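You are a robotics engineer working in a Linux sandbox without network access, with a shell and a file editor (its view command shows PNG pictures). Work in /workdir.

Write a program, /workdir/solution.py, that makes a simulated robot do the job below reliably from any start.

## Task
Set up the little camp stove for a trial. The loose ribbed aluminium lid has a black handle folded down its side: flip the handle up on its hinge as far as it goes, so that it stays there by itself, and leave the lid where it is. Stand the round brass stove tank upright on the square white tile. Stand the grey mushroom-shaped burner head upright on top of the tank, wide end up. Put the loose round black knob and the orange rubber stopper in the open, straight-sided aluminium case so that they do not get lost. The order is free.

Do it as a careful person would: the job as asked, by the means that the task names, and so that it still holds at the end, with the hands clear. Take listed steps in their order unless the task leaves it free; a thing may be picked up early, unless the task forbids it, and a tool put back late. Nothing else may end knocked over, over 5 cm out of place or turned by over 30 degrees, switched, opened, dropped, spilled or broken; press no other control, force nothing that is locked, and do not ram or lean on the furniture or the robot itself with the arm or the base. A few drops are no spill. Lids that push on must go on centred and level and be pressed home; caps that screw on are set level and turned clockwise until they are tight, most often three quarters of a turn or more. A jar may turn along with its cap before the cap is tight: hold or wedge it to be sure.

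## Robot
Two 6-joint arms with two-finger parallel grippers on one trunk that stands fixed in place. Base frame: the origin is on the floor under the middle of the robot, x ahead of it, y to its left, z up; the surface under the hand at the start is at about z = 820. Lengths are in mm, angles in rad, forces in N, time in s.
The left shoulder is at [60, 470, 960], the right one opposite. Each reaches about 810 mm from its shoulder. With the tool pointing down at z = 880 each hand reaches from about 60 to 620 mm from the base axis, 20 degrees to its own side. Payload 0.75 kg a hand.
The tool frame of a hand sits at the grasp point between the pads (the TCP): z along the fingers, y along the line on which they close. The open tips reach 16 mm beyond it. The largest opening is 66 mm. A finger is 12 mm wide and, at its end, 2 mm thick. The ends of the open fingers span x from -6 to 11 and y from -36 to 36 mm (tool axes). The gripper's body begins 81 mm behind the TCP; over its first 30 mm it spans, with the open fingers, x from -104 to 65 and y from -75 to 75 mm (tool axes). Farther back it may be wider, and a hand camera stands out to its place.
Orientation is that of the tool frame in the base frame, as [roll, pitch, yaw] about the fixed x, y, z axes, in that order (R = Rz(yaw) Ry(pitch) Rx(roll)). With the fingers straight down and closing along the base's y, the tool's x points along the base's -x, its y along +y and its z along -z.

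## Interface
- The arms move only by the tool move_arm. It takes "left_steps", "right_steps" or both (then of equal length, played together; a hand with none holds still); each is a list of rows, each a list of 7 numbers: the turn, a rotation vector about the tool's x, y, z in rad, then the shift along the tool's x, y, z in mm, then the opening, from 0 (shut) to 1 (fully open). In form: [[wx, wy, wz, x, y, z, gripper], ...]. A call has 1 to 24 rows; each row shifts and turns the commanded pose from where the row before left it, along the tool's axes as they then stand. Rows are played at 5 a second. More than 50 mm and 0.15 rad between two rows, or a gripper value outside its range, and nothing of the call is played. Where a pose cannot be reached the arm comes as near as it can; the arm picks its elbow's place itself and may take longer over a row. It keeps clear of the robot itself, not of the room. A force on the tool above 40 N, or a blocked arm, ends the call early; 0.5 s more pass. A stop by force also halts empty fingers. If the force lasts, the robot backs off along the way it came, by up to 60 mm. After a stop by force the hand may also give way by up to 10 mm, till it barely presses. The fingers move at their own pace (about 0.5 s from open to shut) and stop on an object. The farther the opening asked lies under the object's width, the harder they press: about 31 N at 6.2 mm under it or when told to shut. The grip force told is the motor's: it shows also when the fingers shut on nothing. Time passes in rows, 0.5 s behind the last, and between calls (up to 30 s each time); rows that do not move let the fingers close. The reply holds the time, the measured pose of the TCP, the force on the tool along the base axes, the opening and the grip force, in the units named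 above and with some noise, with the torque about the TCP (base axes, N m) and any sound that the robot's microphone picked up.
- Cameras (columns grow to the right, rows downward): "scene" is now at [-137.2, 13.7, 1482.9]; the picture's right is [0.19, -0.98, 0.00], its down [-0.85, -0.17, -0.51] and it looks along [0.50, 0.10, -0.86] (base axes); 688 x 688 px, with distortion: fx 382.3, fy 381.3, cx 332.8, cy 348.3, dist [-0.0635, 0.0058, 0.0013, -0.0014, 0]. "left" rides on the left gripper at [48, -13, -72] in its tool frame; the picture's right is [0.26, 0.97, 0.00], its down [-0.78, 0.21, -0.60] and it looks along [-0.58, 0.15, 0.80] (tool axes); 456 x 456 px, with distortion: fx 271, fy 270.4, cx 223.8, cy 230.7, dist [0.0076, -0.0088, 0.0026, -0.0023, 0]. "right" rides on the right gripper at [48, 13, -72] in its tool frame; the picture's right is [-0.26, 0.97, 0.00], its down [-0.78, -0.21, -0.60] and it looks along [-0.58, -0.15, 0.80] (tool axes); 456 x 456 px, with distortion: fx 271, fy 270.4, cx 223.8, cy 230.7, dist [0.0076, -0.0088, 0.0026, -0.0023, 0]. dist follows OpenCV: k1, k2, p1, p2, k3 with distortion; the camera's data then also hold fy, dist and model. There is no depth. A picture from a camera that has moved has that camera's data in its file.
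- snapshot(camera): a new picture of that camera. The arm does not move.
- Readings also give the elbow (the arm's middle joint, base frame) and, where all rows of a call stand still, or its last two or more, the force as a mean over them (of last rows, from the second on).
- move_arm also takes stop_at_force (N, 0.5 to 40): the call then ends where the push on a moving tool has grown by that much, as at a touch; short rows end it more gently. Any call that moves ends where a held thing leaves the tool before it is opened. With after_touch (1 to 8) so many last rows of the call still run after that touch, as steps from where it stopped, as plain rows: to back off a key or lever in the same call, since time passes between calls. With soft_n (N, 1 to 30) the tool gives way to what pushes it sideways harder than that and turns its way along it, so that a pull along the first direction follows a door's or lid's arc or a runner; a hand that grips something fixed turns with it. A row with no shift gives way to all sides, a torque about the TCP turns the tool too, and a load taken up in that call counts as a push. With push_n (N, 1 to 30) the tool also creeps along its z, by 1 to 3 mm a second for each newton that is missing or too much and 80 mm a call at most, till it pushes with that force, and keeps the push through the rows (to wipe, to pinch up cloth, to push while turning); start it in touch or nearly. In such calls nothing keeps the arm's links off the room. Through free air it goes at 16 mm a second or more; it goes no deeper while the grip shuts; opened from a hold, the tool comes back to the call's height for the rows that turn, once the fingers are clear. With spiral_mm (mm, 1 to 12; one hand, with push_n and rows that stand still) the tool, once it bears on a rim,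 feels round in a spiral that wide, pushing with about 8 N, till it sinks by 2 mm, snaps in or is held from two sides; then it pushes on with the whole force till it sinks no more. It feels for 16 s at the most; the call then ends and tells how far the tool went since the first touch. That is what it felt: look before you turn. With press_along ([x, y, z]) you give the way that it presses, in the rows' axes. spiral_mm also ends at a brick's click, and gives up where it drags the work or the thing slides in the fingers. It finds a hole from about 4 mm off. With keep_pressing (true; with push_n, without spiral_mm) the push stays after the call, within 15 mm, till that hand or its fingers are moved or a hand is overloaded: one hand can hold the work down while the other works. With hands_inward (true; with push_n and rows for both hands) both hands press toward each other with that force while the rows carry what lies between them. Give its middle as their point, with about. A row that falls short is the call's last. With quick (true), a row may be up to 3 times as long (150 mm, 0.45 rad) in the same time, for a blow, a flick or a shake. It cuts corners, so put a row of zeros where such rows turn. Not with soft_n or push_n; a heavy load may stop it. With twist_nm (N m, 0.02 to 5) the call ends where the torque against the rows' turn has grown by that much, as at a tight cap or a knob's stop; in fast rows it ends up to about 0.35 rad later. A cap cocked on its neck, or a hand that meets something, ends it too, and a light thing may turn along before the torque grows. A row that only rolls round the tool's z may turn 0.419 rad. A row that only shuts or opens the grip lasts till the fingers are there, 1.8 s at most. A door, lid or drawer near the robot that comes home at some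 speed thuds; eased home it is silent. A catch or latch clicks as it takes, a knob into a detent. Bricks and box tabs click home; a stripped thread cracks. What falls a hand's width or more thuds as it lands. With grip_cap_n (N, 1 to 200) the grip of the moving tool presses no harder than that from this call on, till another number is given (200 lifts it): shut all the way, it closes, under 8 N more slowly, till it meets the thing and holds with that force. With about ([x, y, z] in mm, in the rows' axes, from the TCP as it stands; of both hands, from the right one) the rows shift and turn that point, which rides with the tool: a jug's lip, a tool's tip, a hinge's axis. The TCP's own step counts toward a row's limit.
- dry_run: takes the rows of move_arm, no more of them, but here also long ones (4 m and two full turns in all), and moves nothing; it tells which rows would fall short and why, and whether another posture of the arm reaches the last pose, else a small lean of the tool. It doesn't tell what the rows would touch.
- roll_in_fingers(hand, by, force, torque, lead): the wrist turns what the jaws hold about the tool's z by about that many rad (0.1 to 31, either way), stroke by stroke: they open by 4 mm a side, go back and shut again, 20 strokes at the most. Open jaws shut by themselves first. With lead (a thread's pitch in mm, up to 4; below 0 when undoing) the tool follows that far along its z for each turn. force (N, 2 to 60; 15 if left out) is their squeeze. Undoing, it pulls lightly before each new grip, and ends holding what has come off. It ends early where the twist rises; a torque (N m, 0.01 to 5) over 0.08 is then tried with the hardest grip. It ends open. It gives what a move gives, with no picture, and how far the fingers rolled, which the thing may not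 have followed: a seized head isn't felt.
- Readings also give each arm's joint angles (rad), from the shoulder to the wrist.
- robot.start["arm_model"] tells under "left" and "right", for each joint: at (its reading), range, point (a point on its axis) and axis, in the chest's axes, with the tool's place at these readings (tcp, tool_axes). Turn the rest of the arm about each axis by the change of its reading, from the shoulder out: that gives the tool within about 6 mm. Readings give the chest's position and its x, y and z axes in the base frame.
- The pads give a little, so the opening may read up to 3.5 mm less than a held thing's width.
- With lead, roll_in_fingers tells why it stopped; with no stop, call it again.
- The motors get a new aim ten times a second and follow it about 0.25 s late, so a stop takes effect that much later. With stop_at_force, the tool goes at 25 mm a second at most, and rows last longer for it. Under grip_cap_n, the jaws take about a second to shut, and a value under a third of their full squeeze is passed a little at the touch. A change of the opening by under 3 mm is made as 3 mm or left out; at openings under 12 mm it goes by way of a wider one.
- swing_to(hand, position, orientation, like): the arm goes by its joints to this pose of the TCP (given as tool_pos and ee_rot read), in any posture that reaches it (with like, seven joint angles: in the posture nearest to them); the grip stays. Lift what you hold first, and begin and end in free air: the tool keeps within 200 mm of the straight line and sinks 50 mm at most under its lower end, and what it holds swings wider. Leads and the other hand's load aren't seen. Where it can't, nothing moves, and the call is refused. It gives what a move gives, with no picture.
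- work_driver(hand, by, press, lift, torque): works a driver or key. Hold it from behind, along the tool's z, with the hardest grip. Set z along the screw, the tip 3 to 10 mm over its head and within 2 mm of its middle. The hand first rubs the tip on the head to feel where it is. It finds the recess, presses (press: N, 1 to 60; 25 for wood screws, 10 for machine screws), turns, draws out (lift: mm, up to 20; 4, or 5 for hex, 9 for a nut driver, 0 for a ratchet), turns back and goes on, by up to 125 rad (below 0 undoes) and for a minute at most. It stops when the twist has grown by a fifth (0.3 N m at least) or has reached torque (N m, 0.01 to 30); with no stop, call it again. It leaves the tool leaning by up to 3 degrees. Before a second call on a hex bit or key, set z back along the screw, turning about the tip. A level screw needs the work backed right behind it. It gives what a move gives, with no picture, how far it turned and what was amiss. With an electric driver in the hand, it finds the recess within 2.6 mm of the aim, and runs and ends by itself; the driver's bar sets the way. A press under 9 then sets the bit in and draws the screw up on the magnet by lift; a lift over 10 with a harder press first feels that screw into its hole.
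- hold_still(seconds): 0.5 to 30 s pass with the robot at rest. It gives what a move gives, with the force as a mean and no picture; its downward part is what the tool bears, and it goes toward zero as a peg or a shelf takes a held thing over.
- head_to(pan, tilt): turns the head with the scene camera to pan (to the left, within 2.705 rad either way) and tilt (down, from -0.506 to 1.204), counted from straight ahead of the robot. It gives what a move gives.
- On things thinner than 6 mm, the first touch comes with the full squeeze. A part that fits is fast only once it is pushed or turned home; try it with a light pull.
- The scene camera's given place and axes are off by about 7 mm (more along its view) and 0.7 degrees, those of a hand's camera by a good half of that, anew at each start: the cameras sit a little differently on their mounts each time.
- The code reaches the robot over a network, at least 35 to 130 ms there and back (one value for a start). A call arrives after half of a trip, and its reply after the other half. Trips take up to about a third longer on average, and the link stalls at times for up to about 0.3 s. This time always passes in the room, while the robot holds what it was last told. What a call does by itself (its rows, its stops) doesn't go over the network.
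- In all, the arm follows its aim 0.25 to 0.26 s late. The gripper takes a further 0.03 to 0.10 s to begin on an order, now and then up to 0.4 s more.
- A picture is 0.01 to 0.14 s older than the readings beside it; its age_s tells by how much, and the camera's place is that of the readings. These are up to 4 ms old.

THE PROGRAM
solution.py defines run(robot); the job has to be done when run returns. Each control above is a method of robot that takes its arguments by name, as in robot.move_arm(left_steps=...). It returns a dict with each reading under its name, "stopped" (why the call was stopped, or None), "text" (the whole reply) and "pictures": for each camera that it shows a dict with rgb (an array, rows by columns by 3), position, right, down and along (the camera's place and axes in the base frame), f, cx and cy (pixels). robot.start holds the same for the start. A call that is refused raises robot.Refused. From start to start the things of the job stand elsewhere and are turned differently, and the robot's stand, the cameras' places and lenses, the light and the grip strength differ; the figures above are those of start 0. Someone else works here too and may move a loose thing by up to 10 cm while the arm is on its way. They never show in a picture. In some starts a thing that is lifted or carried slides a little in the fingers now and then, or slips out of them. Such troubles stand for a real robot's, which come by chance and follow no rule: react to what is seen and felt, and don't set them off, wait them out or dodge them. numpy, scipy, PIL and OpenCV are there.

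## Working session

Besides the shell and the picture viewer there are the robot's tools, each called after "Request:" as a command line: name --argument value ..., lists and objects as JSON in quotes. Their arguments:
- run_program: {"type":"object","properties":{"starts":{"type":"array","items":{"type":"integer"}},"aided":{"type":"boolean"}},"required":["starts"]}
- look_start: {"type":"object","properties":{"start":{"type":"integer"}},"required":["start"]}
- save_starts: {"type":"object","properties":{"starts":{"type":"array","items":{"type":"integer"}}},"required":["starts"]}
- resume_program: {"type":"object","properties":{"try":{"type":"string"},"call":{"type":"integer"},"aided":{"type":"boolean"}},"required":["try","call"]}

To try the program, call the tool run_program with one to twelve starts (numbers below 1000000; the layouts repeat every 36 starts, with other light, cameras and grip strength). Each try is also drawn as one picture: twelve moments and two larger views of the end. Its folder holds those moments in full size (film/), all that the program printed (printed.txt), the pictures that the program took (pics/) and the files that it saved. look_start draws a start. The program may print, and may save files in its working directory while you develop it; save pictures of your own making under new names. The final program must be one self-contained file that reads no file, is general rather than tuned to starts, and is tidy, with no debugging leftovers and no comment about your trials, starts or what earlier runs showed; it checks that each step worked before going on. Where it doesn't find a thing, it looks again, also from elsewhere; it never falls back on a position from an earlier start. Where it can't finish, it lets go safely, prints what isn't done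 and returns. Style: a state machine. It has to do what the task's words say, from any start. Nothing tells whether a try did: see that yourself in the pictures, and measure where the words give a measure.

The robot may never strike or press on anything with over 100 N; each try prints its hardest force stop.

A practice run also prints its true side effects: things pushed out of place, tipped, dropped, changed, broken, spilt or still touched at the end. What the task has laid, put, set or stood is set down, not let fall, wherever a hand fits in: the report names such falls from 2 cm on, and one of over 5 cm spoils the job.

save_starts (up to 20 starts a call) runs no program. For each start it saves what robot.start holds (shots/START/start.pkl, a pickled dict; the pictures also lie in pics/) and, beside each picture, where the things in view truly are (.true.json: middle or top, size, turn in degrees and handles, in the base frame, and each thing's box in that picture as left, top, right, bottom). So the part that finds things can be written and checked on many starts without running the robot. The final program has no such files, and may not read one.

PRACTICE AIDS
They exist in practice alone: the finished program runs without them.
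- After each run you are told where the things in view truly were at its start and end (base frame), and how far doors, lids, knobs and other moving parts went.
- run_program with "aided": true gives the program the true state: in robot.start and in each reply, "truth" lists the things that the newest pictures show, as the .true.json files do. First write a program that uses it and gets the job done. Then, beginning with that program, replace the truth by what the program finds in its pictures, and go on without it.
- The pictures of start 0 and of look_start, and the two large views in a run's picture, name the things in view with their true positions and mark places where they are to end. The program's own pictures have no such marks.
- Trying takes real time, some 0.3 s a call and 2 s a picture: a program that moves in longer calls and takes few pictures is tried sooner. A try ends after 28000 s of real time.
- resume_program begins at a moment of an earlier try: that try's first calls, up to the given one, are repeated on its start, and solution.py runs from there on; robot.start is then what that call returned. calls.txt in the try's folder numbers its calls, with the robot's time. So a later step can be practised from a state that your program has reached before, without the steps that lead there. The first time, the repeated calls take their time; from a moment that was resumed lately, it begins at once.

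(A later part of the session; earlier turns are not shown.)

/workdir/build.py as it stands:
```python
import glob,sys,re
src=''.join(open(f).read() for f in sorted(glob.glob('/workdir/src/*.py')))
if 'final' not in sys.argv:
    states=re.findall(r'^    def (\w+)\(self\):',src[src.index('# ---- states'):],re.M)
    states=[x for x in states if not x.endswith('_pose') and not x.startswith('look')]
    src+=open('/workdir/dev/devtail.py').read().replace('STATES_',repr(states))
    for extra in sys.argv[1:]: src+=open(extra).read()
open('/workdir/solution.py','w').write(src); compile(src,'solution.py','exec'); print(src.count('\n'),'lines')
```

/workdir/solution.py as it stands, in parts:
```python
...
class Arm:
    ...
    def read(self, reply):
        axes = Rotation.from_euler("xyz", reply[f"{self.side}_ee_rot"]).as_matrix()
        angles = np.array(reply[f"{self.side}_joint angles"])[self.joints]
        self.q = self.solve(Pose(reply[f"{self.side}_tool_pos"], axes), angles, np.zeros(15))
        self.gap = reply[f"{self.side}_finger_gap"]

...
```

Request:
run_program --starts '[7,0,31,1,6,2,4,14,35,26]' --aided true

```text
start 7: the program ran to its end; ended at 279 s after 136 calls; force stops 0; side effects: none; picture: runs/026_start7/film.png
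truly, at the start (base frame, mm): stove case handle middle [338.0, -112.0, 860.0], turned to -0.0 degrees (shut 0.0, open 90.0); stove knob middle [242.0, -129.0, 829.0], turned -159.0 degrees; ribbed stove case middle [372.0, 28.0, 857.0], turned 2.0 degrees; rubber stopper middle [239.0, 126.0, 833.0], turned -23.0 degrees; small brass stove tank middle [253.0, 29.0, 853.0], turned -49.0 degrees; glue drip tile middle [416.0, 216.0, 823.0], turned 90.0 degrees; stove burner head middle [319.0, 154.0, 845.0], turned -28.0 degrees; ribbed stove case cover middle [390.0, -100.0, 849.0], turned -90.0 degrees; brass hand pump middle [530.0, 70.0, 830.0], turned 90.0 degrees; pump plunger middle [530.0, 0.0, 830.0], slid to 0.0 (shut 0.0, open 90.0); wire brush middle [450.0, -320.0, 840.0], turned -82.0 degrees; lighter trigger middle [574.0, -9.0, 829.0], slid to -0.0 (shut 0.0, open 9.0); filler cap middle [563.0, 397.0, 968.0], turned -90.0 degrees; long gas lighter middle [586.0, -33.0, 829.0], turned -90.0 degrees; fuel valve wheel middle [654.0, 324.0, 989.0], turned to 0.0 degrees (shut 0.0, open 180.0)
truly, at the end (base frame, mm): stove case handle middle [304.0, -109.0, 828.0], turned to 90.0 degrees (shut 0.0, open 90.0); stove knob middle [382.0, 38.0, 833.0], turned 165.0 degrees; ribbed stove case middle [372.0, 27.0, 857.0], turned 2.0 degrees; rubber stopper middle [239.0, 126.0, 833.0], turned -23.0 degrees; small brass stove tank middle [253.0, 29.0, 853.0], turned -49.0 degrees; glue drip tile middle [416.0, 216.0, 823.0], turned 90.0 degrees; stove burner head middle [319.0, 154.0, 845.0], turned -28.0 degrees; wire brush middle [450.0, -320.0, 840.0], turned -82.0 degrees; filler cap middle [563.0, 397.0, 968.0], turned -90.0 degrees; looped generator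 tube middle [630.0, 396.0, 1069.0], turned -90.0 degrees; generator jam nut middle [642.0, 393.0, 1023.0], turned to 0.0 degrees (shut 0.0, open 1440.0); lantern mantle middle [651.0, 424.0, 1089.0], turned -90.0 degrees; lantern mantle middle [651.0, 381.0, 1088.0], turned -90.0 degrees; ribbed stove case cover middle [396.0, -92.0, 849.0], turned -92.0 degrees; pressure lantern middle [640.0, 400.0, 1052.0], turned -90.0 degrees; fuel valve wheel middle [654.0, 324.0, 989.0], turned to 0.0 degrees (shut 0.0, open 180.0)
truly, parts that move: stove case handle turns from 0 (shut) to 90 (open) degrees: -0 at the start, -0 to 90 on the way, 90 at the end; pump plunger slides from 0 (shut) to 90 (open) mm: 0 at the start, 0 to 0 on the way, 0 at the end; lighter trigger slides from 0 (shut) to 9 (open) mm: -0 at the start, -0 to -0 on the way, -0 at the end; fuel valve wheel turns from 0 (shut) to 180 (open) degrees: 0 at the start, 0 to 0 on the way, 0 at the end; generator jam nut turns from 0 (shut) to 1440 (open) degrees: 0 at the start, 0 to 0 on the way, 0 at the end; lantern bail turns from 0 (shut) to 160 (open) degrees: -0 at the start, -0 to -0 on the way, -0 at the end
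STOPS [10, 55]
at 0.0 true -0.0 ('right', -0.05, 0.73)
at 10.2 true 10.2 ('right', -0.05, 0.73)
at 56.6 true 56.7 ('right', -0.3, 0.6)
at 62.6 true 62.7 ('right', -0.3, 0.5)
at 90.2 true 90.0 ('right', 0.0, 0.0)
calls 136 t 279.3 real 402 cpu 64

start 0: the program ran to its end; ended at 317 s after 166 calls; force stops 0; side effects: none; picture: runs/026_start0/film.png
truly, at the start (base frame, mm): stove case handle middle [338.0, -112.0, 860.0], turned to -0.0 degrees (shut 0.0, open 90.0); stove knob middle [276.0, -152.0, 829.0], turned -54.0 degrees; ribbed stove case middle [410.0, 80.0, 857.0], turned -90.0 degrees; rubber stopper middle [324.0, 62.0, 833.0], turned 178.0 degrees; small brass stove tank middle [262.0, -49.0, 853.0], turned 86.0 degrees; glue drip tile middle [365.0, 348.0, 823.0], turned -160.0 degrees; stove burner head middle [351.0, 210.0, 845.0], turned 55.0 degrees; ribbed stove case cover middle [390.0, -100.0, 849.0], turned -90.0 degrees; pump plunger middle [530.0, 0.0, 830.0], slid to 0.0 (shut 0.0, open 90.0); brass hand pump middle [530.0, 70.0, 830.0], turned 90.0 degrees; wire brush middle [450.0, -320.0, 840.0], turned -82.0 degrees; lighter trigger middle [574.0, -9.0, 829.0], slid to -0.0 (shut 0.0, open 9.0); filler cap middle [563.0, 397.0, 968.0], turned -90.0 degrees; long gas lighter middle [586.0, -33.0, 829.0], turned -90.0 degrees; fuel valve wheel middle [654.0, 324.0, 989.0], turned to 0.0 degrees (shut 0.0, open 180.0)
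truly, at the end (base frame, mm): stove case handle middle [303.0, -116.0, 828.0], turned to 90.0 degrees (shut 0.0, open 90.0); stove knob middle [399.0, 75.0, 833.0], turned -156.0 degrees; ribbed stove case middle [412.0, 78.0, 857.0], turned -91.0 degrees; rubber stopper middle [324.0, 62.0, 833.0], turned 178.0 degrees; small brass stove tank middle [262.0, -49.0, 853.0], turned 86.0 degrees; glue drip tile middle [365.0, 348.0, 823.0], turned -160.0 degrees; stove burner head middle [351.0, 210.0, 845.0], turned 55.0 degrees; wire brush middle [450.0, -320.0, 840.0], turned -82.0 degrees; filler cap middle [563.0, 397.0, 968.0], turned -90.0 degrees; looped generator tube middle [630.0, 396.0, 1069.0], turned -90.0 degrees; lantern mantle middle [651.0, 424.0, 1089.0], turned -90.0 degrees; lantern mantle middle [651.0, 381.0, 1088.0], turned -90.0 degrees; ribbed stove case cover middle [394.0, -97.0, 849.0], turned -90.0 degrees; pressure lantern middle [640.0, 400.0, 1052.0], turned -90.0 degrees; fuel valve wheel middle [654.0, 324.0, 989.0], turned to 0.0 degrees (shut 0.0, open 180.0); lantern bail middle [670.0, 358.0, 1003.0], turned to -0.0 degrees (shut 0.0, open 160.0)
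truly, parts that move: stove case handle turns from 0 (shut) to 90 (open) degrees: -0 at the start, -0 to 90 on the way, 90 at the end; pump plunger slides from 0 (shut) to 90 (open) mm: 0 at the start, 0 to 0 on the way, 0 at the end; lighter trigger slides from 0 (shut) to 9 (open) mm: -0 at the start, -0 to -0 on the way, -0 at the end; fuel valve wheel turns from 0 (shut) to 180 (open) degrees: 0 at the start, 0 to 0 on the way, 0 at the end; generator jam nut turns from 0 (shut) to 1440 (open) degrees: 0 at the start, 0 to 0 on the way, 0 at the end; lantern bail turns from 0 (shut) to 160 (open) degrees: -0 at the start, -0 to -0 on the way, -0 at the end
STOPS [17, 62]
at 0.0 true -0.0 ('right', -0.05, 0.73)
at 16.2 true 16.2 ('right', -0.05, 0.73)
at 60.1 true 60.5 ('right', -0.3, 0.54)
at 64.6 true 65.1 ('right', -0.3, 0.46)
at 92.9 true 90.0 ('right', 0.0, 0.0)
calls 166 t 317.3 real 414 cpu 65

start 31: the program ran to its end; ended at 236 s after 117 calls; force stops 0; side effects: none; picture: runs/026_start31/film.png
truly, at the start (base frame, mm): stove case handle middle [338.0, -161.0, 860.0], turned to -0.0 degrees (shut 0.0, open 90.0); stove knob middle [271.0, -169.0, 829.0], turned -101.0 degrees; ribbed stove case middle [406.0, 47.0, 857.0], turned -3.0 degrees; rubber stopper middle [241.0, 34.0, 833.0], turned 81.0 degrees; small brass stove tank middle [263.0, -39.0, 853.0], turned 13.0 degrees; glue drip tile middle [375.0, 299.0, 823.0], turned -150.0 degrees; stove burner head middle [273.0, 99.0, 845.0], turned 13.0 degrees; ribbed stove case cover middle [390.0, -150.0, 849.0], turned -90.0 degrees; wire brush middle [450.0, -370.0, 840.0], turned -82.0 degrees; brass hand pump middle [530.0, 20.0, 830.0], turned 90.0 degrees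; pump plunger middle [530.0, -50.0, 830.0], slid to 0.0 (shut 0.0, open 90.0); lighter trigger middle [574.0, -59.0, 829.0], slid to -0.0 (shut 0.0, open 9.0); long gas lighter middle [586.0, -83.0, 829.0], turned -90.0 degrees; filler cap middle [563.0, 347.0, 968.0], turned -90.0 degrees; fuel valve wheel middle [654.0, 274.0, 989.0], turned to 0.0 degrees (shut 0.0, open 180.0)
truly, at the end (base frame, mm): stove case handle middle [308.0, -164.0, 828.0], turned to 90.0 degrees (shut 0.0, open 90.0); stove knob middle [420.0, 47.0, 833.0], turned -37.0 degrees; ribbed stove case middle [406.0, 47.0, 857.0], turned -3.0 degrees; rubber stopper middle [241.0, 34.0, 833.0], turned 81.0 degrees; small brass stove tank middle [263.0, -39.0, 853.0], turned 13.0 degrees; glue drip tile middle [375.0, 299.0, 823.0], turned -150.0 degrees; stove burner head middle [273.0, 99.0, 845.0], turned 13.0 degrees; wire brush middle [450.0, -370.0, 840.0], turned -82.0 degrees; filler cap middle [563.0, 347.0, 968.0], turned -90.0 degrees; ribbed stove case cover middle [400.0, -148.0, 849.0], turned -93.0 degrees; looped generator tube middle [630.0, 346.0, 1069.0], turned -90.0 degrees; lantern mantle middle [651.0, 374.0, 1089.0], turned -90.0 degrees; lantern mantle middle [651.0, 331.0, 1088.0], turned -90.0 degrees; pressure lantern middle [640.0, 350.0, 1052.0], turned -90.0 degrees
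truly, parts that move: stove case handle turns from 0 (shut) to 90 (open) degrees: -0 at the start, -0 to 90 on the way, 90 at the end; pump plunger slides from 0 (shut) to 90 (open) mm: 0 at the start, 0 to 0 on the way, 0 at the end; lighter trigger slides from 0 (shut) to 9 (open) mm: -0 at the start, -0 to -0 on the way, -0 at the end; fuel valve wheel turns from 0 (shut) to 180 (open) degrees: 0 at the start, 0 to 0 on the way, 0 at the end
STOPS [25, 70]
at 0.0 true -0.0 ('right', -0.05, 0.73)
at 25.5 true 24.5 ('right', 0.2, 0.48)
at 51.3 true 51.7 ('right', -0.3, 0.7)
at 81.4 true 78.3 ('right', 0.0, 0.0)
calls 117 t 235.8 real 325 cpu 52

start 1: the program ran to its end; ended at 273 s after 136 calls; force stops 0; side effects: none; picture: runs/026_start1/film.png
truly, at the start (base frame, mm): stove case handle middle [338.0, -211.0, 860.0], turned to -0.0 degrees (shut 0.0, open 90.0); stove knob middle [295.0, -179.0, 829.0], turned 124.0 degrees; ribbed stove case middle [402.0, 42.0, 857.0], turned -83.0 degrees; rubber stopper middle [332.0, -87.0, 833.0], turned -157.0 degrees; small brass stove tank middle [267.0, -92.0, 853.0], turned -2.0 degrees; glue drip tile middle [432.0, 281.0, 823.0], turned 71.0 degrees; stove burner head middle [257.0, 67.0, 845.0], turned -84.0 degrees; ribbed stove case cover middle [390.0, -200.0, 849.0], turned -90.0 degrees; brass hand pump middle [530.0, -30.0, 830.0], turned 90.0 degrees; filler cap middle [563.0, 297.0, 968.0], turned -90.0 degrees; pump plunger middle [530.0, -100.0, 830.0], slid to 0.0 (shut 0.0, open 90.0); wire brush middle [450.0, -420.0, 840.0], turned -82.0 degrees; fuel valve wheel middle [654.0, 224.0, 989.0], turned to 0.0 degrees (shut 0.0, open 180.0); lighter trigger middle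 [574.0, -109.0, 829.0], slid to -0.0 (shut 0.0, open 9.0); long gas lighter middle [586.0, -133.0, 829.0], turned -90.0 degrees; looped generator tube middle [630.0, 296.0, 1069.0], turned -90.0 degrees
truly, at the end (base frame, mm): stove case handle middle [299.0, -212.0, 828.0], turned to 90.0 degrees (shut 0.0, open 90.0); stove knob middle [398.0, 57.0, 833.0], turned 176.0 degrees; ribbed stove case middle [401.0, 42.0, 857.0], turned -84.0 degrees; rubber stopper middle [332.0, -87.0, 833.0], turned -157.0 degrees; small brass stove tank middle [267.0, -92.0, 853.0], turned -2.0 degrees; glue drip tile middle [432.0, 281.0, 823.0], turned 71.0 degrees; stove burner head middle [257.0, 67.0, 845.0], turned -84.0 degrees; wire brush middle [450.0, -420.0, 840.0], turned -82.0 degrees; ribbed stove case cover middle [390.0, -191.0, 849.0], turned -90.0 degrees; filler cap middle [563.0, 297.0, 968.0], turned -90.0 degrees; looped generator tube middle [630.0, 296.0, 1069.0], turned -90.0 degrees; lantern mantle middle [651.0, 324.0, 1089.0], turned -90.0 degrees; generator jam nut middle [642.0, 294.0, 1023.0], turned to 0.0 degrees (shut 0.0, open 1440.0); lantern mantle middle [651.0, 281.0, 1088.0], turned -90.0 degrees; pressure lantern middle [640.0, 300.0, 1052.0], turned -90.0 degrees
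truly, parts that move: stove case handle turns from 0 (shut) to 90 (open) degrees: -0 at the start, -0 to 90 on the way, 90 at the end; pump plunger slides from 0 (shut) to 90 (open) mm: 0 at the start, 0 to 0 on the way, 0 at the end; fuel valve wheel turns from 0 (shut) to 180 (open) degrees: 0 at the start, 0 to 0 on the way, 0 at the end; lighter trigger slides from 0 (shut) to 9 (open) mm: -0 at the start, -0 to -0 on the way, -0 at the end; generator jam nut turns from 0 (shut) to 1440 (open) degrees: 0 at the start, 0 to 0 on the way, 0 at the end; lantern bail turns from 0 (shut) to 160 (open) degrees: -0 at the start, -0 to -0 on the way, -0 at the end
STOPS [32, 76]
at 0.0 true -0.0 ('right', -0.05, 0.73)
at 32.1 true 31.8 ('right', 0.2, 0.48)
at 60.2 true 60.6 ('right', -0.3, 0.54)
at 76.1 true 76.6 ('right', -0.1, 0.26)
at 89.8 true 89.9 ('right', 0.0, 0.0)
calls 136 t 273.3 real 353 cpu 58

start 6: the program ran to its end; ended at 311 s after 157 calls; force stops 0; side effects: none; picture: runs/026_start6/film.png
truly, at the start (base frame, mm): stove case handle middle [388.0, -211.0, 860.0], turned to -0.0 degrees (shut 0.0, open 90.0); stove knob middle [318.0, -254.0, 829.0], turned -155.0 degrees; ribbed stove case middle [447.0, 42.0, 857.0], turned -39.0 degrees; rubber stopper middle [335.0, 46.0, 833.0], turned -152.0 degrees; small brass stove tank middle [419.0, -88.0, 853.0], turned 94.0 degrees; glue drip tile middle [450.0, 198.0, 823.0], turned 169.0 degrees; stove burner head middle [349.0, 236.0, 845.0], turned 6.0 degrees; ribbed stove case cover middle [440.0, -200.0, 849.0], turned -90.0 degrees; pump plunger middle [580.0, -100.0, 830.0], slid to 0.0 (shut 0.0, open 90.0); brass hand pump middle [580.0, -30.0, 830.0],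 turned 90.0 degrees; lighter trigger middle [624.0, -109.0, 829.0], slid to -0.0 (shut 0.0, open 9.0); wire brush middle [500.0, -420.0, 840.0], turned -82.0 degrees; filler cap middle [613.0, 297.0, 968.0], turned -90.0 degrees; long gas lighter middle [636.0, -133.0, 829.0], turned -90.0 degrees
truly, at the end (base frame, mm): stove case handle middle [358.0, -211.0, 828.0], turned to 90.0 degrees (shut 0.0, open 90.0); stove knob middle [453.0, 33.0, 833.0], turned 144.0 degrees; ribbed stove case middle [447.0, 42.0, 857.0], turned -39.0 degrees; rubber stopper middle [335.0, 46.0, 833.0], turned -152.0 degrees; small brass stove tank middle [419.0, -88.0, 853.0], turned 94.0 degrees; glue drip tile middle [450.0, 198.0, 823.0], turned 169.0 degrees; stove burner head middle [349.0, 236.0, 845.0], turned 6.0 degrees; wire brush middle [500.0, -420.0, 840.0], turned -82.0 degrees; ribbed stove case cover middle [449.0, -192.0, 849.0], turned -91.0 degrees; filler cap middle [613.0, 297.0, 968.0], turned -90.0 degrees
truly, parts that move: stove case handle turns from 0 (shut) to 90 (open) degrees: -0 at the start, -0 to 90 on the way, 90 at the end; pump plunger slides from 0 (shut) to 90 (open) mm: 0 at the start, 0 to 0 on the way, 0 at the end; lighter trigger slides from 0 (shut) to 9 (open) mm: -0 at the start, -0 to -0 on the way, -0 at the end; fuel valve wheel turns from 0 (shut) to 180 (open) degrees: 0 at the start, 0 to 0 on the way, 0 at the end; lantern bail turns from 0 (shut) to 160 (open) degrees: -0 at the start, -0 to -0 on the way, -0 at the end
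approach: something has moved
STOPS [7, 80]
at 0.0 true -0.0 ('right', -0.05, 0.73)
at 5.2 true 7.2 ('right', -0.05, 0.73)
at 52.3 true 52.8 ('right', -0.3, 0.68)
at 89.7 true 90.0 ('right', 0.0, 0.0)
calls 157 t 310.8 real 435 cpu 69

start 2: the program ran to its end; ended at 244 s after 119 calls; force stops 0; side effects: none; picture: runs/026_start2/film.png
truly, at the start (base frame, mm): stove case handle middle [388.0, -112.0, 860.0], turned to -0.0 degrees (shut 0.0, open 90.0); stove knob middle [306.0, -125.0, 829.0], turned -38.0 degrees; ribbed stove case middle [440.0, 85.0, 857.0], turned -55.0 degrees; rubber stopper middle [322.0, 152.0, 833.0], turned -174.0 degrees; small brass stove tank middle [301.0, 30.0, 853.0], turned 28.0 degrees; glue drip tile middle [493.0, 252.0, 823.0], turned -94.0 degrees; stove burner head middle [302.0, 312.0, 845.0], turned 133.0 degrees; ribbed stove case cover middle [440.0, -100.0, 849.0], turned -90.0 degrees; filler cap middle [613.0, 397.0, 968.0], turned -90.0 degrees; looped generator tube middle [680.0, 396.0, 1069.0], turned -90.0 degrees; fuel valve wheel middle [704.0, 324.0, 989.0], turned to 0.0 degrees (shut 0.0, open 180.0); brass hand pump middle [580.0, 70.0, 830.0], turned 90.0 degrees; lantern mantle middle [701.0, 381.0, 1088.0], turned -90.0 degrees; lantern bail middle [720.0, 358.0, 1003.0], turned to -0.0 degrees (shut 0.0, open 160.0); lantern mantle middle [701.0, 424.0, 1089.0], turned -90.0 degrees; pump plunger middle [580.0, 0.0, 830.0], slid to 0.0 (shut 0.0, open 90.0)
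truly, at the end (base frame, mm): stove case handle middle [352.0, -114.0, 828.0], turned to 90.0 degrees (shut 0.0, open 90.0); stove knob middle [449.0, 93.0, 833.0], turned 41.0 degrees; ribbed stove case middle [440.0, 85.0, 857.0], turned -55.0 degrees; rubber stopper middle [322.0, 152.0, 833.0], turned -174.0 degrees; small brass stove tank middle [301.0, 30.0, 853.0], turned 28.0 degrees; glue drip tile middle [493.0, 252.0, 823.0], turned -94.0 degrees; stove burner head middle [302.0, 312.0, 845.0], turned 133.0 degrees; wire brush middle [500.0, -320.0, 840.0], turned -82.0 degrees; filler cap middle [613.0, 397.0, 968.0], turned -90.0 degrees; looped generator tube middle [680.0, 396.0, 1069.0], turned -90.0 degrees; ribbed stove case cover middle [442.0, -90.0, 849.0], turned -88.0 degrees
truly, parts that move: stove case handle turns from 0 (shut) to 90 (open) degrees: -0 at the start, -0 to 90 on the way, 90 at the end; fuel valve wheel turns from 0 (shut) to 180 (open) degrees: 0 at the start, 0 to 0 on the way, 0 at the end; lantern bail turns from 0 (shut) to 160 (open) degrees: -0 at the start, -0 to -0 on the way, -0 at the end; pump plunger slides from 0 (shut) to 90 (open) mm: 0 at the start, 0 to 0 on the way, 0 at the end; lighter trigger slides from 0 (shut) to 9 (open) mm: -0 at the start, -0 to -0 on the way, -0 at the end
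STOPS [38, 66]
at 0.0 true -0.0 ('right', -0.05, 0.73)
at 40.2 true 40.8 ('right', -0.3, 0.89)
at 68.2 true 68.2 ('right', -0.2, 0.4)
at 89.7 true 89.7 ('right', 0.0, 0.0)
calls 119 t 244.0 real 335 cpu 51

start 4: the program ran to its end; ended at 306 s after 154 calls; force stops 0; side effects: none; picture: runs/026_start4/film.png
truly, at the start (base frame, mm): stove case handle middle [338.0, -161.0, 860.0], turned to -0.0 degrees (shut 0.0, open 90.0); stove knob middle [281.0, -115.0, 829.0], turned 99.0 degrees; ribbed stove case middle [420.0, 106.0, 857.0], turned -6.0 degrees; rubber stopper middle [300.0, 57.0, 833.0], turned -9.0 degrees; small brass stove tank middle [296.0, -15.0, 853.0], turned -46.0 degrees; glue drip tile middle [346.0, 338.0, 823.0], turned 134.0 degrees; stove burner head middle [288.0, 185.0, 845.0], turned 54.0 degrees; ribbed stove case cover middle [390.0, -150.0, 849.0], turned -90.0 degrees; brass hand pump middle [530.0, 20.0, 830.0], turned 90.0 degrees; pump plunger middle [530.0, -50.0, 830.0], slid to 0.0 (shut 0.0, open 90.0); filler cap middle [563.0, 347.0, 968.0], turned -90.0 degrees; lighter trigger middle [574.0, -59.0, 829.0], slid to -0.0 (shut 0.0, open 9.0); long gas lighter middle [586.0, -83.0, 829.0], turned -90.0 degrees; fuel valve wheel middle [654.0, 274.0, 989.0], turned to 0.0 degrees (shut 0.0, open 180.0); looped generator tube middle [630.0, 346.0, 1069.0], turned -90.0 degrees; lantern mantle middle [651.0, 331.0, 1088.0], turned -90.0 degrees
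truly, at the end (base frame, mm): stove case handle middle [303.0, -167.0, 828.0], turned to 90.0 degrees (shut 0.0, open 90.0); stove knob middle [421.0, 91.0, 833.0], turned -5.0 degrees; ribbed stove case middle [419.0, 103.0, 857.0], turned -3.0 degrees; rubber stopper middle [300.0, 57.0, 833.0], turned -9.0 degrees; small brass stove tank middle [296.0, -15.0, 853.0], turned -46.0 degrees; glue drip tile middle [346.0, 338.0, 823.0], turned 134.0 degrees; stove burner head middle [288.0, 185.0, 845.0], turned 54.0 degrees; wire brush middle [450.0, -370.0, 840.0], turned -82.0 degrees; filler cap middle [563.0, 347.0, 968.0], turned -90.0 degrees; ribbed stove case cover middle [395.0, -149.0, 849.0], turned -92.0 degrees; looped generator tube middle [630.0, 346.0, 1069.0], turned -90.0 degrees; lantern mantle middle [651.0, 374.0, 1089.0], turned -90.0 degrees; lantern mantle middle [651.0, 331.0, 1088.0], turned -90.0 degrees; pressure lantern middle [640.0, 350.0, 1052.0], turned -90.0 degrees; fuel valve wheel middle [654.0, 274.0, 989.0], turned to 0.0 degrees (shut 0.0, open 180.0); lantern bail middle [670.0, 308.0, 1003.0], turned to -0.0 degrees (shut 0.0, open 160.0)
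truly, parts that move: stove case handle turns from 0 (shut) to 90 (open) degrees: -0 at the start, -0 to 90 on the way, 90 at the end; pump plunger slides from 0 (shut) to 90 (open) mm: 0 at the start, 0 to 0 on the way, 0 at the end; lighter trigger slides from 0 (shut) to 9 (open) mm: -0 at the start, -0 to -0 on the way, -0 at the end; fuel valve wheel turns from 0 (shut) to 180 (open) degrees: 0 at the start, 0 to 0 on the way, 0 at the end; generator jam nut turns from 0 (shut) to 1440 (open) degrees: 0 at the start, 0 to 0 on the way, 0 at the end; lantern bail turns from 0 (shut) to 160 (open) degrees: -0 at the start, -0 to -0 on the way, -0 at the end
STOPS [21, 73]
at 0.0 true -0.0 ('right', -0.05, 0.73)
at 21.8 true 21.4 ('right', 0.2, 0.48)
at 48.5 true 48.9 ('right', -0.3, 0.74)
at 73.7 true 73.5 ('right', -0.2, 0.3)
at 90.1 true 90.0 ('right', 0.0, 0.0)
calls 154 t 306.0 real 394 cpu 63

start 14: the program ran to its end; ended at 242 s after 112 calls; force stops 0; side effects: none; picture: runs/026_start14/film.png
truly, at the start (base frame, mm): stove case handle middle [338.0, -112.0, 860.0], turned to -0.0 degrees (shut 0.0, open 90.0); stove knob middle [245.0, -116.0, 829.0], turned -35.0 degrees; ribbed stove case middle [429.0, 86.0, 857.0], turned -80.0 degrees; rubber stopper middle [293.0, 62.0, 833.0], turned -105.0 degrees; small brass stove tank middle [274.0, -22.0, 853.0], turned 144.0 degrees; glue drip tile middle [404.0, 281.0, 823.0], turned 60.0 degrees; stove burner head middle [283.0, 160.0, 845.0], turned 71.0 degrees; ribbed stove case cover middle [390.0, -100.0, 849.0], turned -90.0 degrees; brass hand pump middle [530.0, 70.0, 830.0], turned 90.0 degrees; filler cap middle [563.0, 397.0, 968.0], turned -90.0 degrees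; pump plunger middle [530.0, 0.0, 830.0], slid to 0.0 (shut 0.0, open 90.0); wire brush middle [450.0, -320.0, 840.0], turned -82.0 degrees; fuel valve wheel middle [654.0, 324.0, 989.0], turned to 0.0 degrees (shut 0.0, open 180.0); long gas lighter middle [586.0, -33.0, 829.0], turned -90.0 degrees; lighter trigger middle [574.0, -9.0, 829.0], slid to -0.0 (shut 0.0, open 9.0); looped generator tube middle [630.0, 396.0, 1069.0], turned -90.0 degrees
truly, at the end (base frame, mm): stove case handle middle [304.0, -114.0, 828.0], turned to 90.0 degrees (shut 0.0, open 90.0); stove knob middle [435.0, 77.0, 833.0], turned -148.0 degrees; ribbed stove case middle [429.0, 86.0, 857.0], turned -80.0 degrees; rubber stopper middle [293.0, 62.0, 833.0], turned -105.0 degrees; small brass stove tank middle [274.0, -22.0, 853.0], turned 144.0 degrees; glue drip tile middle [404.0, 281.0, 823.0], turned 60.0 degrees; stove burner head middle [283.0, 160.0, 845.0], turned 71.0 degrees; wire brush middle [450.0, -320.0, 840.0], turned -82.0 degrees; filler cap middle [563.0, 397.0, 968.0], turned -90.0 degrees; looped generator tube middle [630.0, 396.0, 1069.0], turned -90.0 degrees; lantern mantle middle [651.0, 424.0, 1089.0], turned -90.0 degrees; lantern mantle middle [651.0, 381.0, 1088.0], turned -90.0 degrees; ribbed stove case cover middle [395.0, -92.0, 849.0], turned -89.0 degrees; pressure lantern middle [640.0, 400.0, 1052.0], turned -90.0 degrees; fuel valve wheel middle [654.0, 324.0, 989.0], turned to 0.0 degrees (shut 0.0, open 180.0); lantern bail middle [670.0, 358.0, 1003.0], turned to -0.0 degrees (shut 0.0, open 160.0)
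truly, parts that move: stove case handle turns from 0 (shut) to 90 (open) degrees: -0 at the start, -0 to 90 on the way, 90 at the end; pump plunger slides from 0 (shut) to 90 (open) mm: 0 at the start, 0 to 0 on the way, 0 at the end; fuel valve wheel turns from 0 (shut) to 180 (open) degrees: 0 at the start, 0 to 0 on the way, 0 at the end; lighter trigger slides from 0 (shut) to 9 (open) mm: -0 at the start, -0 to -0 on the way, -0 at the end; generator jam nut turns from 0 (shut) to 1440 (open) degrees: 0 at the start, 0 to 0 on the way, 0 at the end; lantern bail turns from 0 (shut) to 160 (open) degrees: -0 at the start, -0 to -0 on the way, -0 at the end
STOPS [13, 50]
at 0.0 true -0.0 ('right', -0.05, 0.73)
at 11.9 true 12.2 ('right', -0.05, 0.73)
at 52.1 true 52.1 ('right', -0.3, 0.68)
at 89.1 true 89.7 ('right', 0.0, 0.0)
calls 112 t 242.0 real 344 cpu 53

start 35: the program ran to its end; ended at 280 s after 131 calls; force stops 0; side effects: none; picture: runs/026_start35/film.png
truly, at the start (base frame, mm): stove case handle middle [338.0, -211.0, 860.0], turned to -0.0 degrees (shut 0.0, open 90.0); stove knob middle [285.0, -185.0, 829.0], turned -141.0 degrees; ribbed stove case middle [420.0, -42.0, 857.0], turned -23.0 degrees; rubber stopper middle [287.0, 76.0, 833.0], turned 22.0 degrees; small brass stove tank middle [268.0, -85.0, 853.0], turned 52.0 degrees; glue drip tile middle [418.0, 213.0, 823.0], turned 52.0 degrees; stove burner head middle [300.0, 203.0, 845.0], turned -22.0 degrees; ribbed stove case cover middle [390.0, -200.0, 849.0], turned -90.0 degrees; pump plunger middle [530.0, -100.0, 830.0], slid to 0.0 (shut 0.0, open 90.0); brass hand pump middle [530.0, -30.0, 830.0], turned 90.0 degrees; lighter trigger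 middle [574.0, -109.0, 829.0], slid to -0.0 (shut 0.0, open 9.0); long gas lighter middle [586.0, -133.0, 829.0], turned -90.0 degrees; wire brush middle [450.0, -420.0, 840.0], turned -82.0 degrees; filler cap middle [563.0, 297.0, 968.0], turned -90.0 degrees; fuel valve wheel middle [654.0, 224.0, 989.0], turned to 0.0 degrees (shut 0.0, open 180.0); looped generator tube middle [630.0, 296.0, 1069.0], turned -90.0 degrees
truly, at the end (base frame, mm): stove case handle middle [305.0, -217.0, 828.0], turned to 90.0 degrees (shut 0.0, open 90.0); stove knob middle [417.0, -40.0, 833.0], turned -109.0 degrees; ribbed stove case middle [421.0, -42.0, 857.0], turned -24.0 degrees; rubber stopper middle [287.0, 76.0, 833.0], turned 22.0 degrees; small brass stove tank middle [268.0, -85.0, 853.0], turned 52.0 degrees; glue drip tile middle [418.0, 213.0, 823.0], turned 52.0 degrees; stove burner head middle [300.0, 203.0, 845.0], turned -22.0 degrees; wire brush middle [450.0, -420.0, 840.0], turned -82.0 degrees; ribbed stove case cover middle [396.0, -198.0, 849.0], turned -91.0 degrees; filler cap middle [563.0, 297.0, 968.0], turned -90.0 degrees; looped generator tube middle [630.0, 296.0, 1069.0], turned -90.0 degrees; lantern mantle middle [651.0, 324.0, 1089.0], turned -90.0 degrees; generator jam nut middle [642.0, 294.0, 1023.0], turned to 0.0 degrees (shut 0.0, open 1440.0); lantern mantle middle [651.0, 281.0, 1088.0], turned -90.0 degrees
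truly, parts that move: stove case handle turns from 0 (shut) to 90 (open) degrees: -0 at the start, -0 to 90 on the way, 90 at the end; pump plunger slides from 0 (shut) to 90 (open) mm: 0 at the start, 0 to 0 on the way, 0 at the end; lighter trigger slides from 0 (shut) to 9 (open) mm: -0 at the start, -0 to -0 on the way, -0 at the end; fuel valve wheel turns from 0 (shut) to 180 (open) degrees: 0 at the start, 0 to 0 on the way, 0 at the end; generator jam nut turns from 0 (shut) to 1440 (open) degrees: 0 at the start, 0 to 0 on the way, 0 at the end; lantern bail turns from 0 (shut) to 160 (open) degrees: -0 at the start, -0 to -0 on the way, -0 at the end
STOPS [25, 70]
at 0.0 true -0.0 ('right', -0.05, 0.73)
at 24.1 true 24.8 ('right', 0.2, 0.48)
at 52.4 true 52.9 ('right', -0.3, 0.68)
at 75.9 true 76.5 ('right', -0.1, 0.27)
at 89.8 true 90.0 ('right', 0.0, 0.0)
calls 131 t 280.0 real 355 cpu 57

start 26: the program ran to its end; ended at 339 s after 182 calls; force stops 0; side effects: none; picture: runs/026_start26/film.png
truly, at the start (base frame, mm): stove case handle middle [338.0, -212.0, 860.0], turned to -0.0 degrees (shut 0.0, open 90.0); stove knob middle [289.0, -211.0, 829.0], turned 48.0 degrees; ribbed stove case middle [416.0, 9.0, 857.0], turned 164.0 degrees; rubber stopper middle [265.0, 8.0, 833.0], turned -157.0 degrees; small brass stove tank middle [280.0, -62.0, 853.0], turned 100.0 degrees; glue drip tile middle [306.0, 298.0, 823.0], turned 49.0 degrees; stove burner head middle [247.0, 90.0, 845.0], turned -106.0 degrees; ribbed stove case cover middle [390.0, -200.0, 849.0], turned -90.0 degrees; brass hand pump middle [530.0, -30.0, 830.0], turned 90.0 degrees; filler cap middle [563.0, 297.0, 968.0], turned -90.0 degrees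; pump plunger middle [530.0, -100.0, 830.0], slid to 0.0 (shut 0.0, open 90.0); wire brush middle [450.0, -420.0, 840.0], turned -82.0 degrees; fuel valve wheel middle [654.0, 224.0, 989.0], turned to 0.0 degrees (shut 0.0, open 180.0); lighter trigger middle [574.0, -109.0, 829.0], slid to -0.0 (shut 0.0, open 9.0); long gas lighter middle [586.0, -133.0, 829.0], turned -90.0 degrees; looped generator tube middle [630.0, 296.0, 1069.0], turned -90.0 degrees
truly, at the end (base frame, mm): stove case handle middle [303.0, -213.0, 828.0], turned to 90.0 degrees (shut 0.0, open 90.0); stove knob middle [478.0, 90.0, 833.0], turned -154.0 degrees; ribbed stove case middle [462.0, 93.0, 857.0], turned 166.0 degrees; rubber stopper middle [265.0, 8.0, 833.0], turned -157.0 degrees; small brass stove tank middle [280.0, -62.0, 853.0], turned 100.0 degrees; glue drip tile middle [306.0, 298.0, 823.0], turned 49.0 degrees; stove burner head middle [247.0, 90.0, 845.0], turned -106.0 degrees; wire brush middle [450.0, -420.0, 840.0], turned -82.0 degrees; ribbed stove case cover middle [394.0, -196.0, 849.0], turned -92.0 degrees; filler cap middle [563.0, 297.0, 968.0], turned -90.0 degrees; looped generator tube middle [630.0, 296.0, 1069.0], turned -90.0 degrees; lantern mantle middle [651.0, 324.0, 1089.0], turned -90.0 degrees; lantern mantle middle [651.0, 281.0, 1088.0], turned -90.0 degrees
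truly, parts that move: stove case handle turns from 0 (shut) to 90 (open) degrees: -0 at the start, -0 to 90 on the way, 90 at the end; pump plunger slides from 0 (shut) to 90 (open) mm: 0 at the start, 0 to 0 on the way, 0 at the end; fuel valve wheel turns from 0 (shut) to 180 (open) degrees: 0 at the start, 0 to 0 on the way, 0 at the end; lighter trigger slides from 0 (shut) to 9 (open) mm: -0 at the start, -0 to -0 on the way, -0 at the end; generator jam nut turns from 0 (shut) to 1440 (open) degrees: 0 at the start, 0 to 0 on the way, 0 at the end; lantern bail turns from 0 (shut) to 160 (open) degrees: -0 at the start, -0 to -0 on the way, -0 at the end
carry: stopped in row 15 (right hand): the held thing left the tool; the commanded pose is now the measured one
STOPS [13, 50]
at 0.0 true -0.0 ('right', -0.05, 0.73)
at 11.0 true 11.6 ('right', -0.05, 0.73)
at 52.3 true 52.5 ('right', -0.3, 0.68)
at 90.5 true 90.0 ('right', 0.0, 0.0)
calls 182 t 339.2 real 429 cpu 71
```

```bash
cd /workdir && awk '/VIEW_HANDLE/{exit} {print}' runs/026_start26/log.txt | cut -c1-190 | head -90
```

```text
#0 t=0 cpu=1 BEGIN 
  #0 look scene:  ; he97
  #0 look left: ti44 ta21 li27 ca33 st2 he12 ; ti100 ta98 li99 ca99 st96 he100
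  #0 look right: ta7 li34 ca24 st0 kn14 ; ta98 li91 ca88 kn98
#0 t=0 cpu=11 SURVEY 
    #2 l at [ 239.1  430.2 1057.9] miss [ 0.9 -0.2  2.1] ang 1.1 gap 66.0 F [9.5, -3.7, 2.8]
    #3 r at [ 239.8 -430.2 1059.1] miss [0.2 0.2 0.9] ang 0.7 gap 66.0 F [10.2, 4.0, 6.7]
  #4 look scene:  ; he100
    strap True open 1.4 yaw -168.9 true -0.0 -167.3 [390.0, -200.0, 849.0]
#4 t=21.9 cpu=18 CHOOSE 
   est  ti[303.1 292.  823. ] ta[276.6 -67.4 853. ] li[ 386.  -206.5  848.3] ca[412.5   2.2 857.5] st[262.    2.7 832.8] kn[ 284.8 -217.2  829. ] he[245.   84.4 845. ]
   true ti[306. 298. 823.] ta[280. -62. 853.] li[ 390. -200.  849.] ca[416.   9. 857.] st[265.   8. 833.] kn[ 289. -211.  829.] he[247.  90. 845.]
#4 t=21.9 cpu=20 APPROACH knob
   plan 19.5 right case [40.9  8.6]
    #5 r at [ 275.9 -227.2  926.3] miss [0.2 2.5 2.5] ang 1.0 gap 56.1 F [-6.6, -9.9, 0.3]
  #6 look right: li83 ca91 kn93
    #7 r at [ 283.6 -216.   886.4] miss [-1.3 -2.1 -2. ] ang 0.4 gap 56.1 F [0.1, 1.9, 6.8]
    #8 r at [ 282.1 -217.6  884.3] miss [ 0.2 -0.5  0.1] ang 0.2 gap 56.1 F [1.5, 0.9, 6.3]
  #9 look right: li78 ca91 kn98
    #10 r at [ 285.7 -214.4  861. ] miss [-0.4 -1.3 -0.4] ang 0.3 gap 56.1 F [-0.3, 1.5, 7.8]
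    #11 r at [ 284.7 -215.8  859.5] miss [0.6 0.2 1.1] ang 0.2 gap 56.1 F [5.0, 5.2, 2.4]
    #12 r at [ 285.7 -217.   859.7] miss [-0.4  1.4  0.9] ang 0.3 gap 56.1 F [-1.1, -2.8, -5.0]
  #13 look right: li84 ca91 kn99
#13 t=41.5 cpu=21 GRASP knob
    #14 r at [ 286.6 -213.9  843.9] miss [ 0.7 -0.2  2.3] ang 0.4 gap 56.1 F [-2.0, -2.3, 5.8]
    #15 r at [ 286.1 -214.9  843.5] miss [1.3 0.8 2.7] ang 0.6 gap 56.1 F [3.1, 1.1, -8.3]
    #16 r at [ 287.5 -214.1  845.6] miss [-0.1  0.   0.6] ang 0.5 gap 56.1 F [6.8, 7.1, -6.2]
    open 0.0 -> 35.3
    #18 r at [ 288.3 -212.9  861.4] miss [-0.4 -0.4 -0.5] ang 0.3 gap 35.3 F [1.9, -0.1, -12.0]
  #19 look right: li79 ca86 grip [ 3.2  0.1 16.5] tilt 0.2 sup 0.96
#19 t=47.8 cpu=21 CARRY knob
    #20 r at [ 287.5 -213.5  910.2] miss [0.9 0.9 0.6] ang 0.5 gap 35.3 F [1.2, 0.2, -10.5]
   TROUBLE Trouble('stopped in row 15 (right hand): the held thing left the tool; the commanded pose is now the measured one')
#21 t=54.3 cpu=22 RECOVER knob
    #24 r at [376.1 -63.4 963.4] miss [-1.3  0.3  5.6] ang 0.8 gap 0.0 F [1.8, 1.9, -8.2]
    #25 r at [ 369.3  -70.6 1009.7] miss [ 0.3  1.  -2.1] ang 0.5 gap 0.0 F [3.5, 1.6, -7.4]
#25 t=59.8 cpu=22 SURVEY knob
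    #26 r at [ 239.3 -429.9 1061.2] miss [ 0.7 -0.1 -1.2] ang 1.3 gap 66.0 F [11.1, 3.9, 5.0]
  #27 look scene: ti100 ta100 li93 ca20 st100 he100 ; kn91
    strap True open 0.9 yaw -168.8 true -0.0 -167.3 [390.0, -200.0, 849.0]
#27 t=64.4 cpu=28 CHOOSE knob
   est  ti[303.7 293.8 823. ] ta[277.2 -65.5 853. ] li[ 385.7 -204.2  848.4] ca[458.9  87.  857.5] st[262.6   4.4 832.8] kn[362.2 -83.2 829. ] he[245.8  86.1 845. ]
   true ti[306. 298. 823.] ta[280. -62. 853.] li[ 390. -200.  849.] ca[462.  92. 857.] st[265.   8. 833.] kn[366. -79. 829.] he[247.  90. 845.]
#27 t=64.4 cpu=30 APPROACH knob
   plan 27.3 right None [29.6  0. ]
    #28 r at [365.9 -83.5 927.1] miss [-1.   1.8  2.3] ang 0.9 gap 56.1 F [-12.4, -16.2, -3.4]
  #29 look right: li83 ca86 kn98
    #30 r at [364.2 -79.7 886.3] miss [ 1.3 -1.4 -1.9] ang 0.2 gap 56.1 F [0.9, 2.1, 6.2]
    #31 r at [366.  -81.3 884.1] miss [-0.5  0.1  0.3] ang 0.3 gap 56.1 F [0.6, 1.6, 5.8]
  #32 look right: li83 ca88 kn97
    #33 r at [365.8 -80.7 860.9] miss [-0.4 -0.4 -0.5] ang 0.2 gap 56.1 F [1.9, 2.3, 6.6]
  #34 look right: li92 ca86 kn93
#34 t=82.7 cpu=31 GRASP knob
    #35 r at [366.1 -81.6 846.2] miss [-0.7  0.5 -0.3] ang 0.1 gap 56.1 F [0.2, 1.9, 5.9]
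    open 0.0 -> 37.0
    #37 r at [366.  -82.8 858.1] miss [-0.   0.8  1.5] ang 0.1 gap 37.0 F [3.8, 3.3, -8.8]
  #38 look right: li85 grip [ 3.1  0.2 15.3] tilt 4.7 sup 0.99
#38 t=87.1 cpu=32 CARRY knob
    #39 r at [366.1 -83.  896.8] miss [-0.3  0.3  0.9] ang 0.3 gap 37.0 F [0.3, 1.2, -9.7]
    #40 r at [339.6   3.4 898.4] miss [-0.6  2.3 -0.7] ang 0.3 gap 37.0 F [-12.9, -21.9, -2.3]
    #41 r at [339.7   7.4 875.3] miss [-0.7 -1.8 -1.3] ang 0.4 gap 37.0 F [1.8, 1.1, 6.1]
  #42 look right: li85 st100 grip [ 3.1  0.2 15.1] tilt 0.2 sup 0.99
#42 t=95.6 cpu=32 SET_DOWN knob
    #43 r at [339.1   5.1 851.8] miss [-0.1  0.6  0. ] ang 0.2 gap 37.0 F [0.2, 1.2, 5.4]
  #44 look right: li77 st100 grip [ 3.2  0.2 15. ] tilt 0.1 sup 0.94
    #45 r at [339.6   6.3 846.7] miss [-0.6 -0.6 -4. ] ang 0.3 gap 37.0 F [1.0, 0.7, 8.4]
    #46 r at [339.6   6.9 845.7] miss [-0.7 -1.2 -3. ] ang 0.6 gap 37.0 F [9.5, 14.6, 15.1]
    #47 r at [339.6   7.  845.7] miss [-0.7 -1.4 -3. ] ang 0.6 gap 37.0 F [-2.2, -6.3, 12.4]
#47 t=101.4 cpu=33 RELEASE knob
   settings [335.9   8.7   0. ] [-101.1    0.     0. ] thing [336.7  10.2 831. ] true [339.0, 13.0, 829.0]
    open 51.0 -> 50.8
    #50 r at [339.7   5.5 872.1] miss [ 1.6 -0.1  3.9] ang 0.2 gap 50.8 F [0.6, 2.2, -9.8]
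    #51 r at [342.    2.3 929.8] miss [ 0.  -0.3 -2.9] ang 0.3 gap 50.8 F [-0.7, 0.2, -7.6]
    open 66.0 -> 66.0
  #53 look right: ta95 li95 st99 kn98
#53 t=109.0 cpu=33 SURVEY knob
    #55 r at [ 237.6 -432.  1059.3] miss [2.4 2.  0.7] ang 1.1 gap 66.0 F [10.0, 4.1, 3.3]
  #56 look scene: ti100 ta100 li98 ca91 st100 kn97 he98
    strap True open 1.2 yaw -168.5 true -0.0 -167.3 [390.0, -200.0, 849.0]
#56 t=117.8 cpu=36 CHOOSE knob
   est  ti[304.6 294.3 823. ] ta[277.7 -64.4 853. ] li[ 386.3 -202.7  848.4] ca[459.1  87.2 857.5] st[263.    5.6 832.8] kn[336.8  10.4 829. ] he[246.5  86.9 845. ]
   true ti[306. 298. 823.] ta[280. -62. 853.] li[ 390. -200.  849.] ca[462.  92. 857.] st[265.   8. 833.] kn[339.  13. 829.] he[247.  90. 845.]
#56 t=117.8 cpu=39 APPROACH knob
   plan 19.3 left case [-66.4   8.6]
    #57 l at [329.1  24.6 912.7] miss [ 3.  -3.6 16.2] ang 2.0 gap 56.1 F [-10.0, 16.1, -3.3]
    #58 l at [329.7  23.2 915.9] miss [ 2.4 -2.2 13. ] ang 1.5 gap 56.1 F [1.3, 0.3, -7.3]
    #59 l at [331.3  20.2 929.3] miss [ 0.8  0.8 -0.5] ang 0.6 gap 56.1 F [-0.3, 0.1, -8.5]
  #60 look left: ta98 li98 ca98 st98 kn86
    #61 l at [338.6  12.9 886.4] miss [-4.   2.5 -2.1] ang 0.2 gap 56.1 F [1.7, -2.6, 6.1]
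    #62 l at [335.1  17.5 882.6] miss [-0.5 -2.1  1.7] ang 0.3 gap 56.1 F [12.3, -19.6, -1.7]
```

```bash
cd /workdir && python3 build.py final && awk 'length>120{print FILENAME": "FNR": "length}' solution.py; python3 - <<'EOF'
import ast,re,collections
src=open('/workdir/solution.py').read(); t=ast.parse(src)
defs=set()
for n in ast.walk(t):
    if isinstance(n,(ast.FunctionDef,ast.ClassDef)): defs.add(n.name)
    if isinstance(n,ast.Attribute) and isinstance(n.ctx,ast.Store): defs.add(n.attr)
    if isinstance(n,ast.Name) and isinstance(n.ctx,ast.Store): defs.add(n.id)
    if isinstance(n,ast.arg): defs.add(n.arg)
loads=collections.Counter()
for n in ast.walk(t):
    if isinstance(n,ast.Attribute) and isinstance(n.ctx,ast.Load): loads[n.attr]+=1
    if isinstance(n,ast.Name) and isinstance(n.ctx,ast.Load): loads[n.id]+=1
print('never read:',sorted(d for d in defs if not loads[d]))
for f in ast.walk(t):
    if isinstance(f,ast.FunctionDef):
        st={n.id for n in ast.walk(f) if isinstance(n,ast.Name) and isinstance(n.ctx,ast.Store)}|{a.arg for a in f.args.args}
        ld={n.id for n in ast.walk(f) if isinstance(n,ast.Name) and isinstance(n.ctx,ast.Load)}
        u=st-ld-{'_','self'}
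        if u: print(f.name,f.lineno,u)
print(re.findall(r'.*(?:open\(|truth|pickle|imwrite|TODO|debug|start \d|trial).*',src))
EOF
md5sum solution.py; cp solution.py final_a.py
```

```text
1708 lines
never read: ['_', '__matmul__']
hides 262 {'eye'}
middle_height 265 {'tilt'}
grasps 1171 {'case'}
['        before, cov, trials = thing.pose, self.cov.copy(), []', '                trials.append((fit.support[thing] + 0.3 * score, thing.pose, fit))', '        merit, pose, fit = max(trials, key=lambda trial: trial[0], default=(0, None, None))']
5c50886de79faf8ff8fcf31f897427b2  solution.py
```

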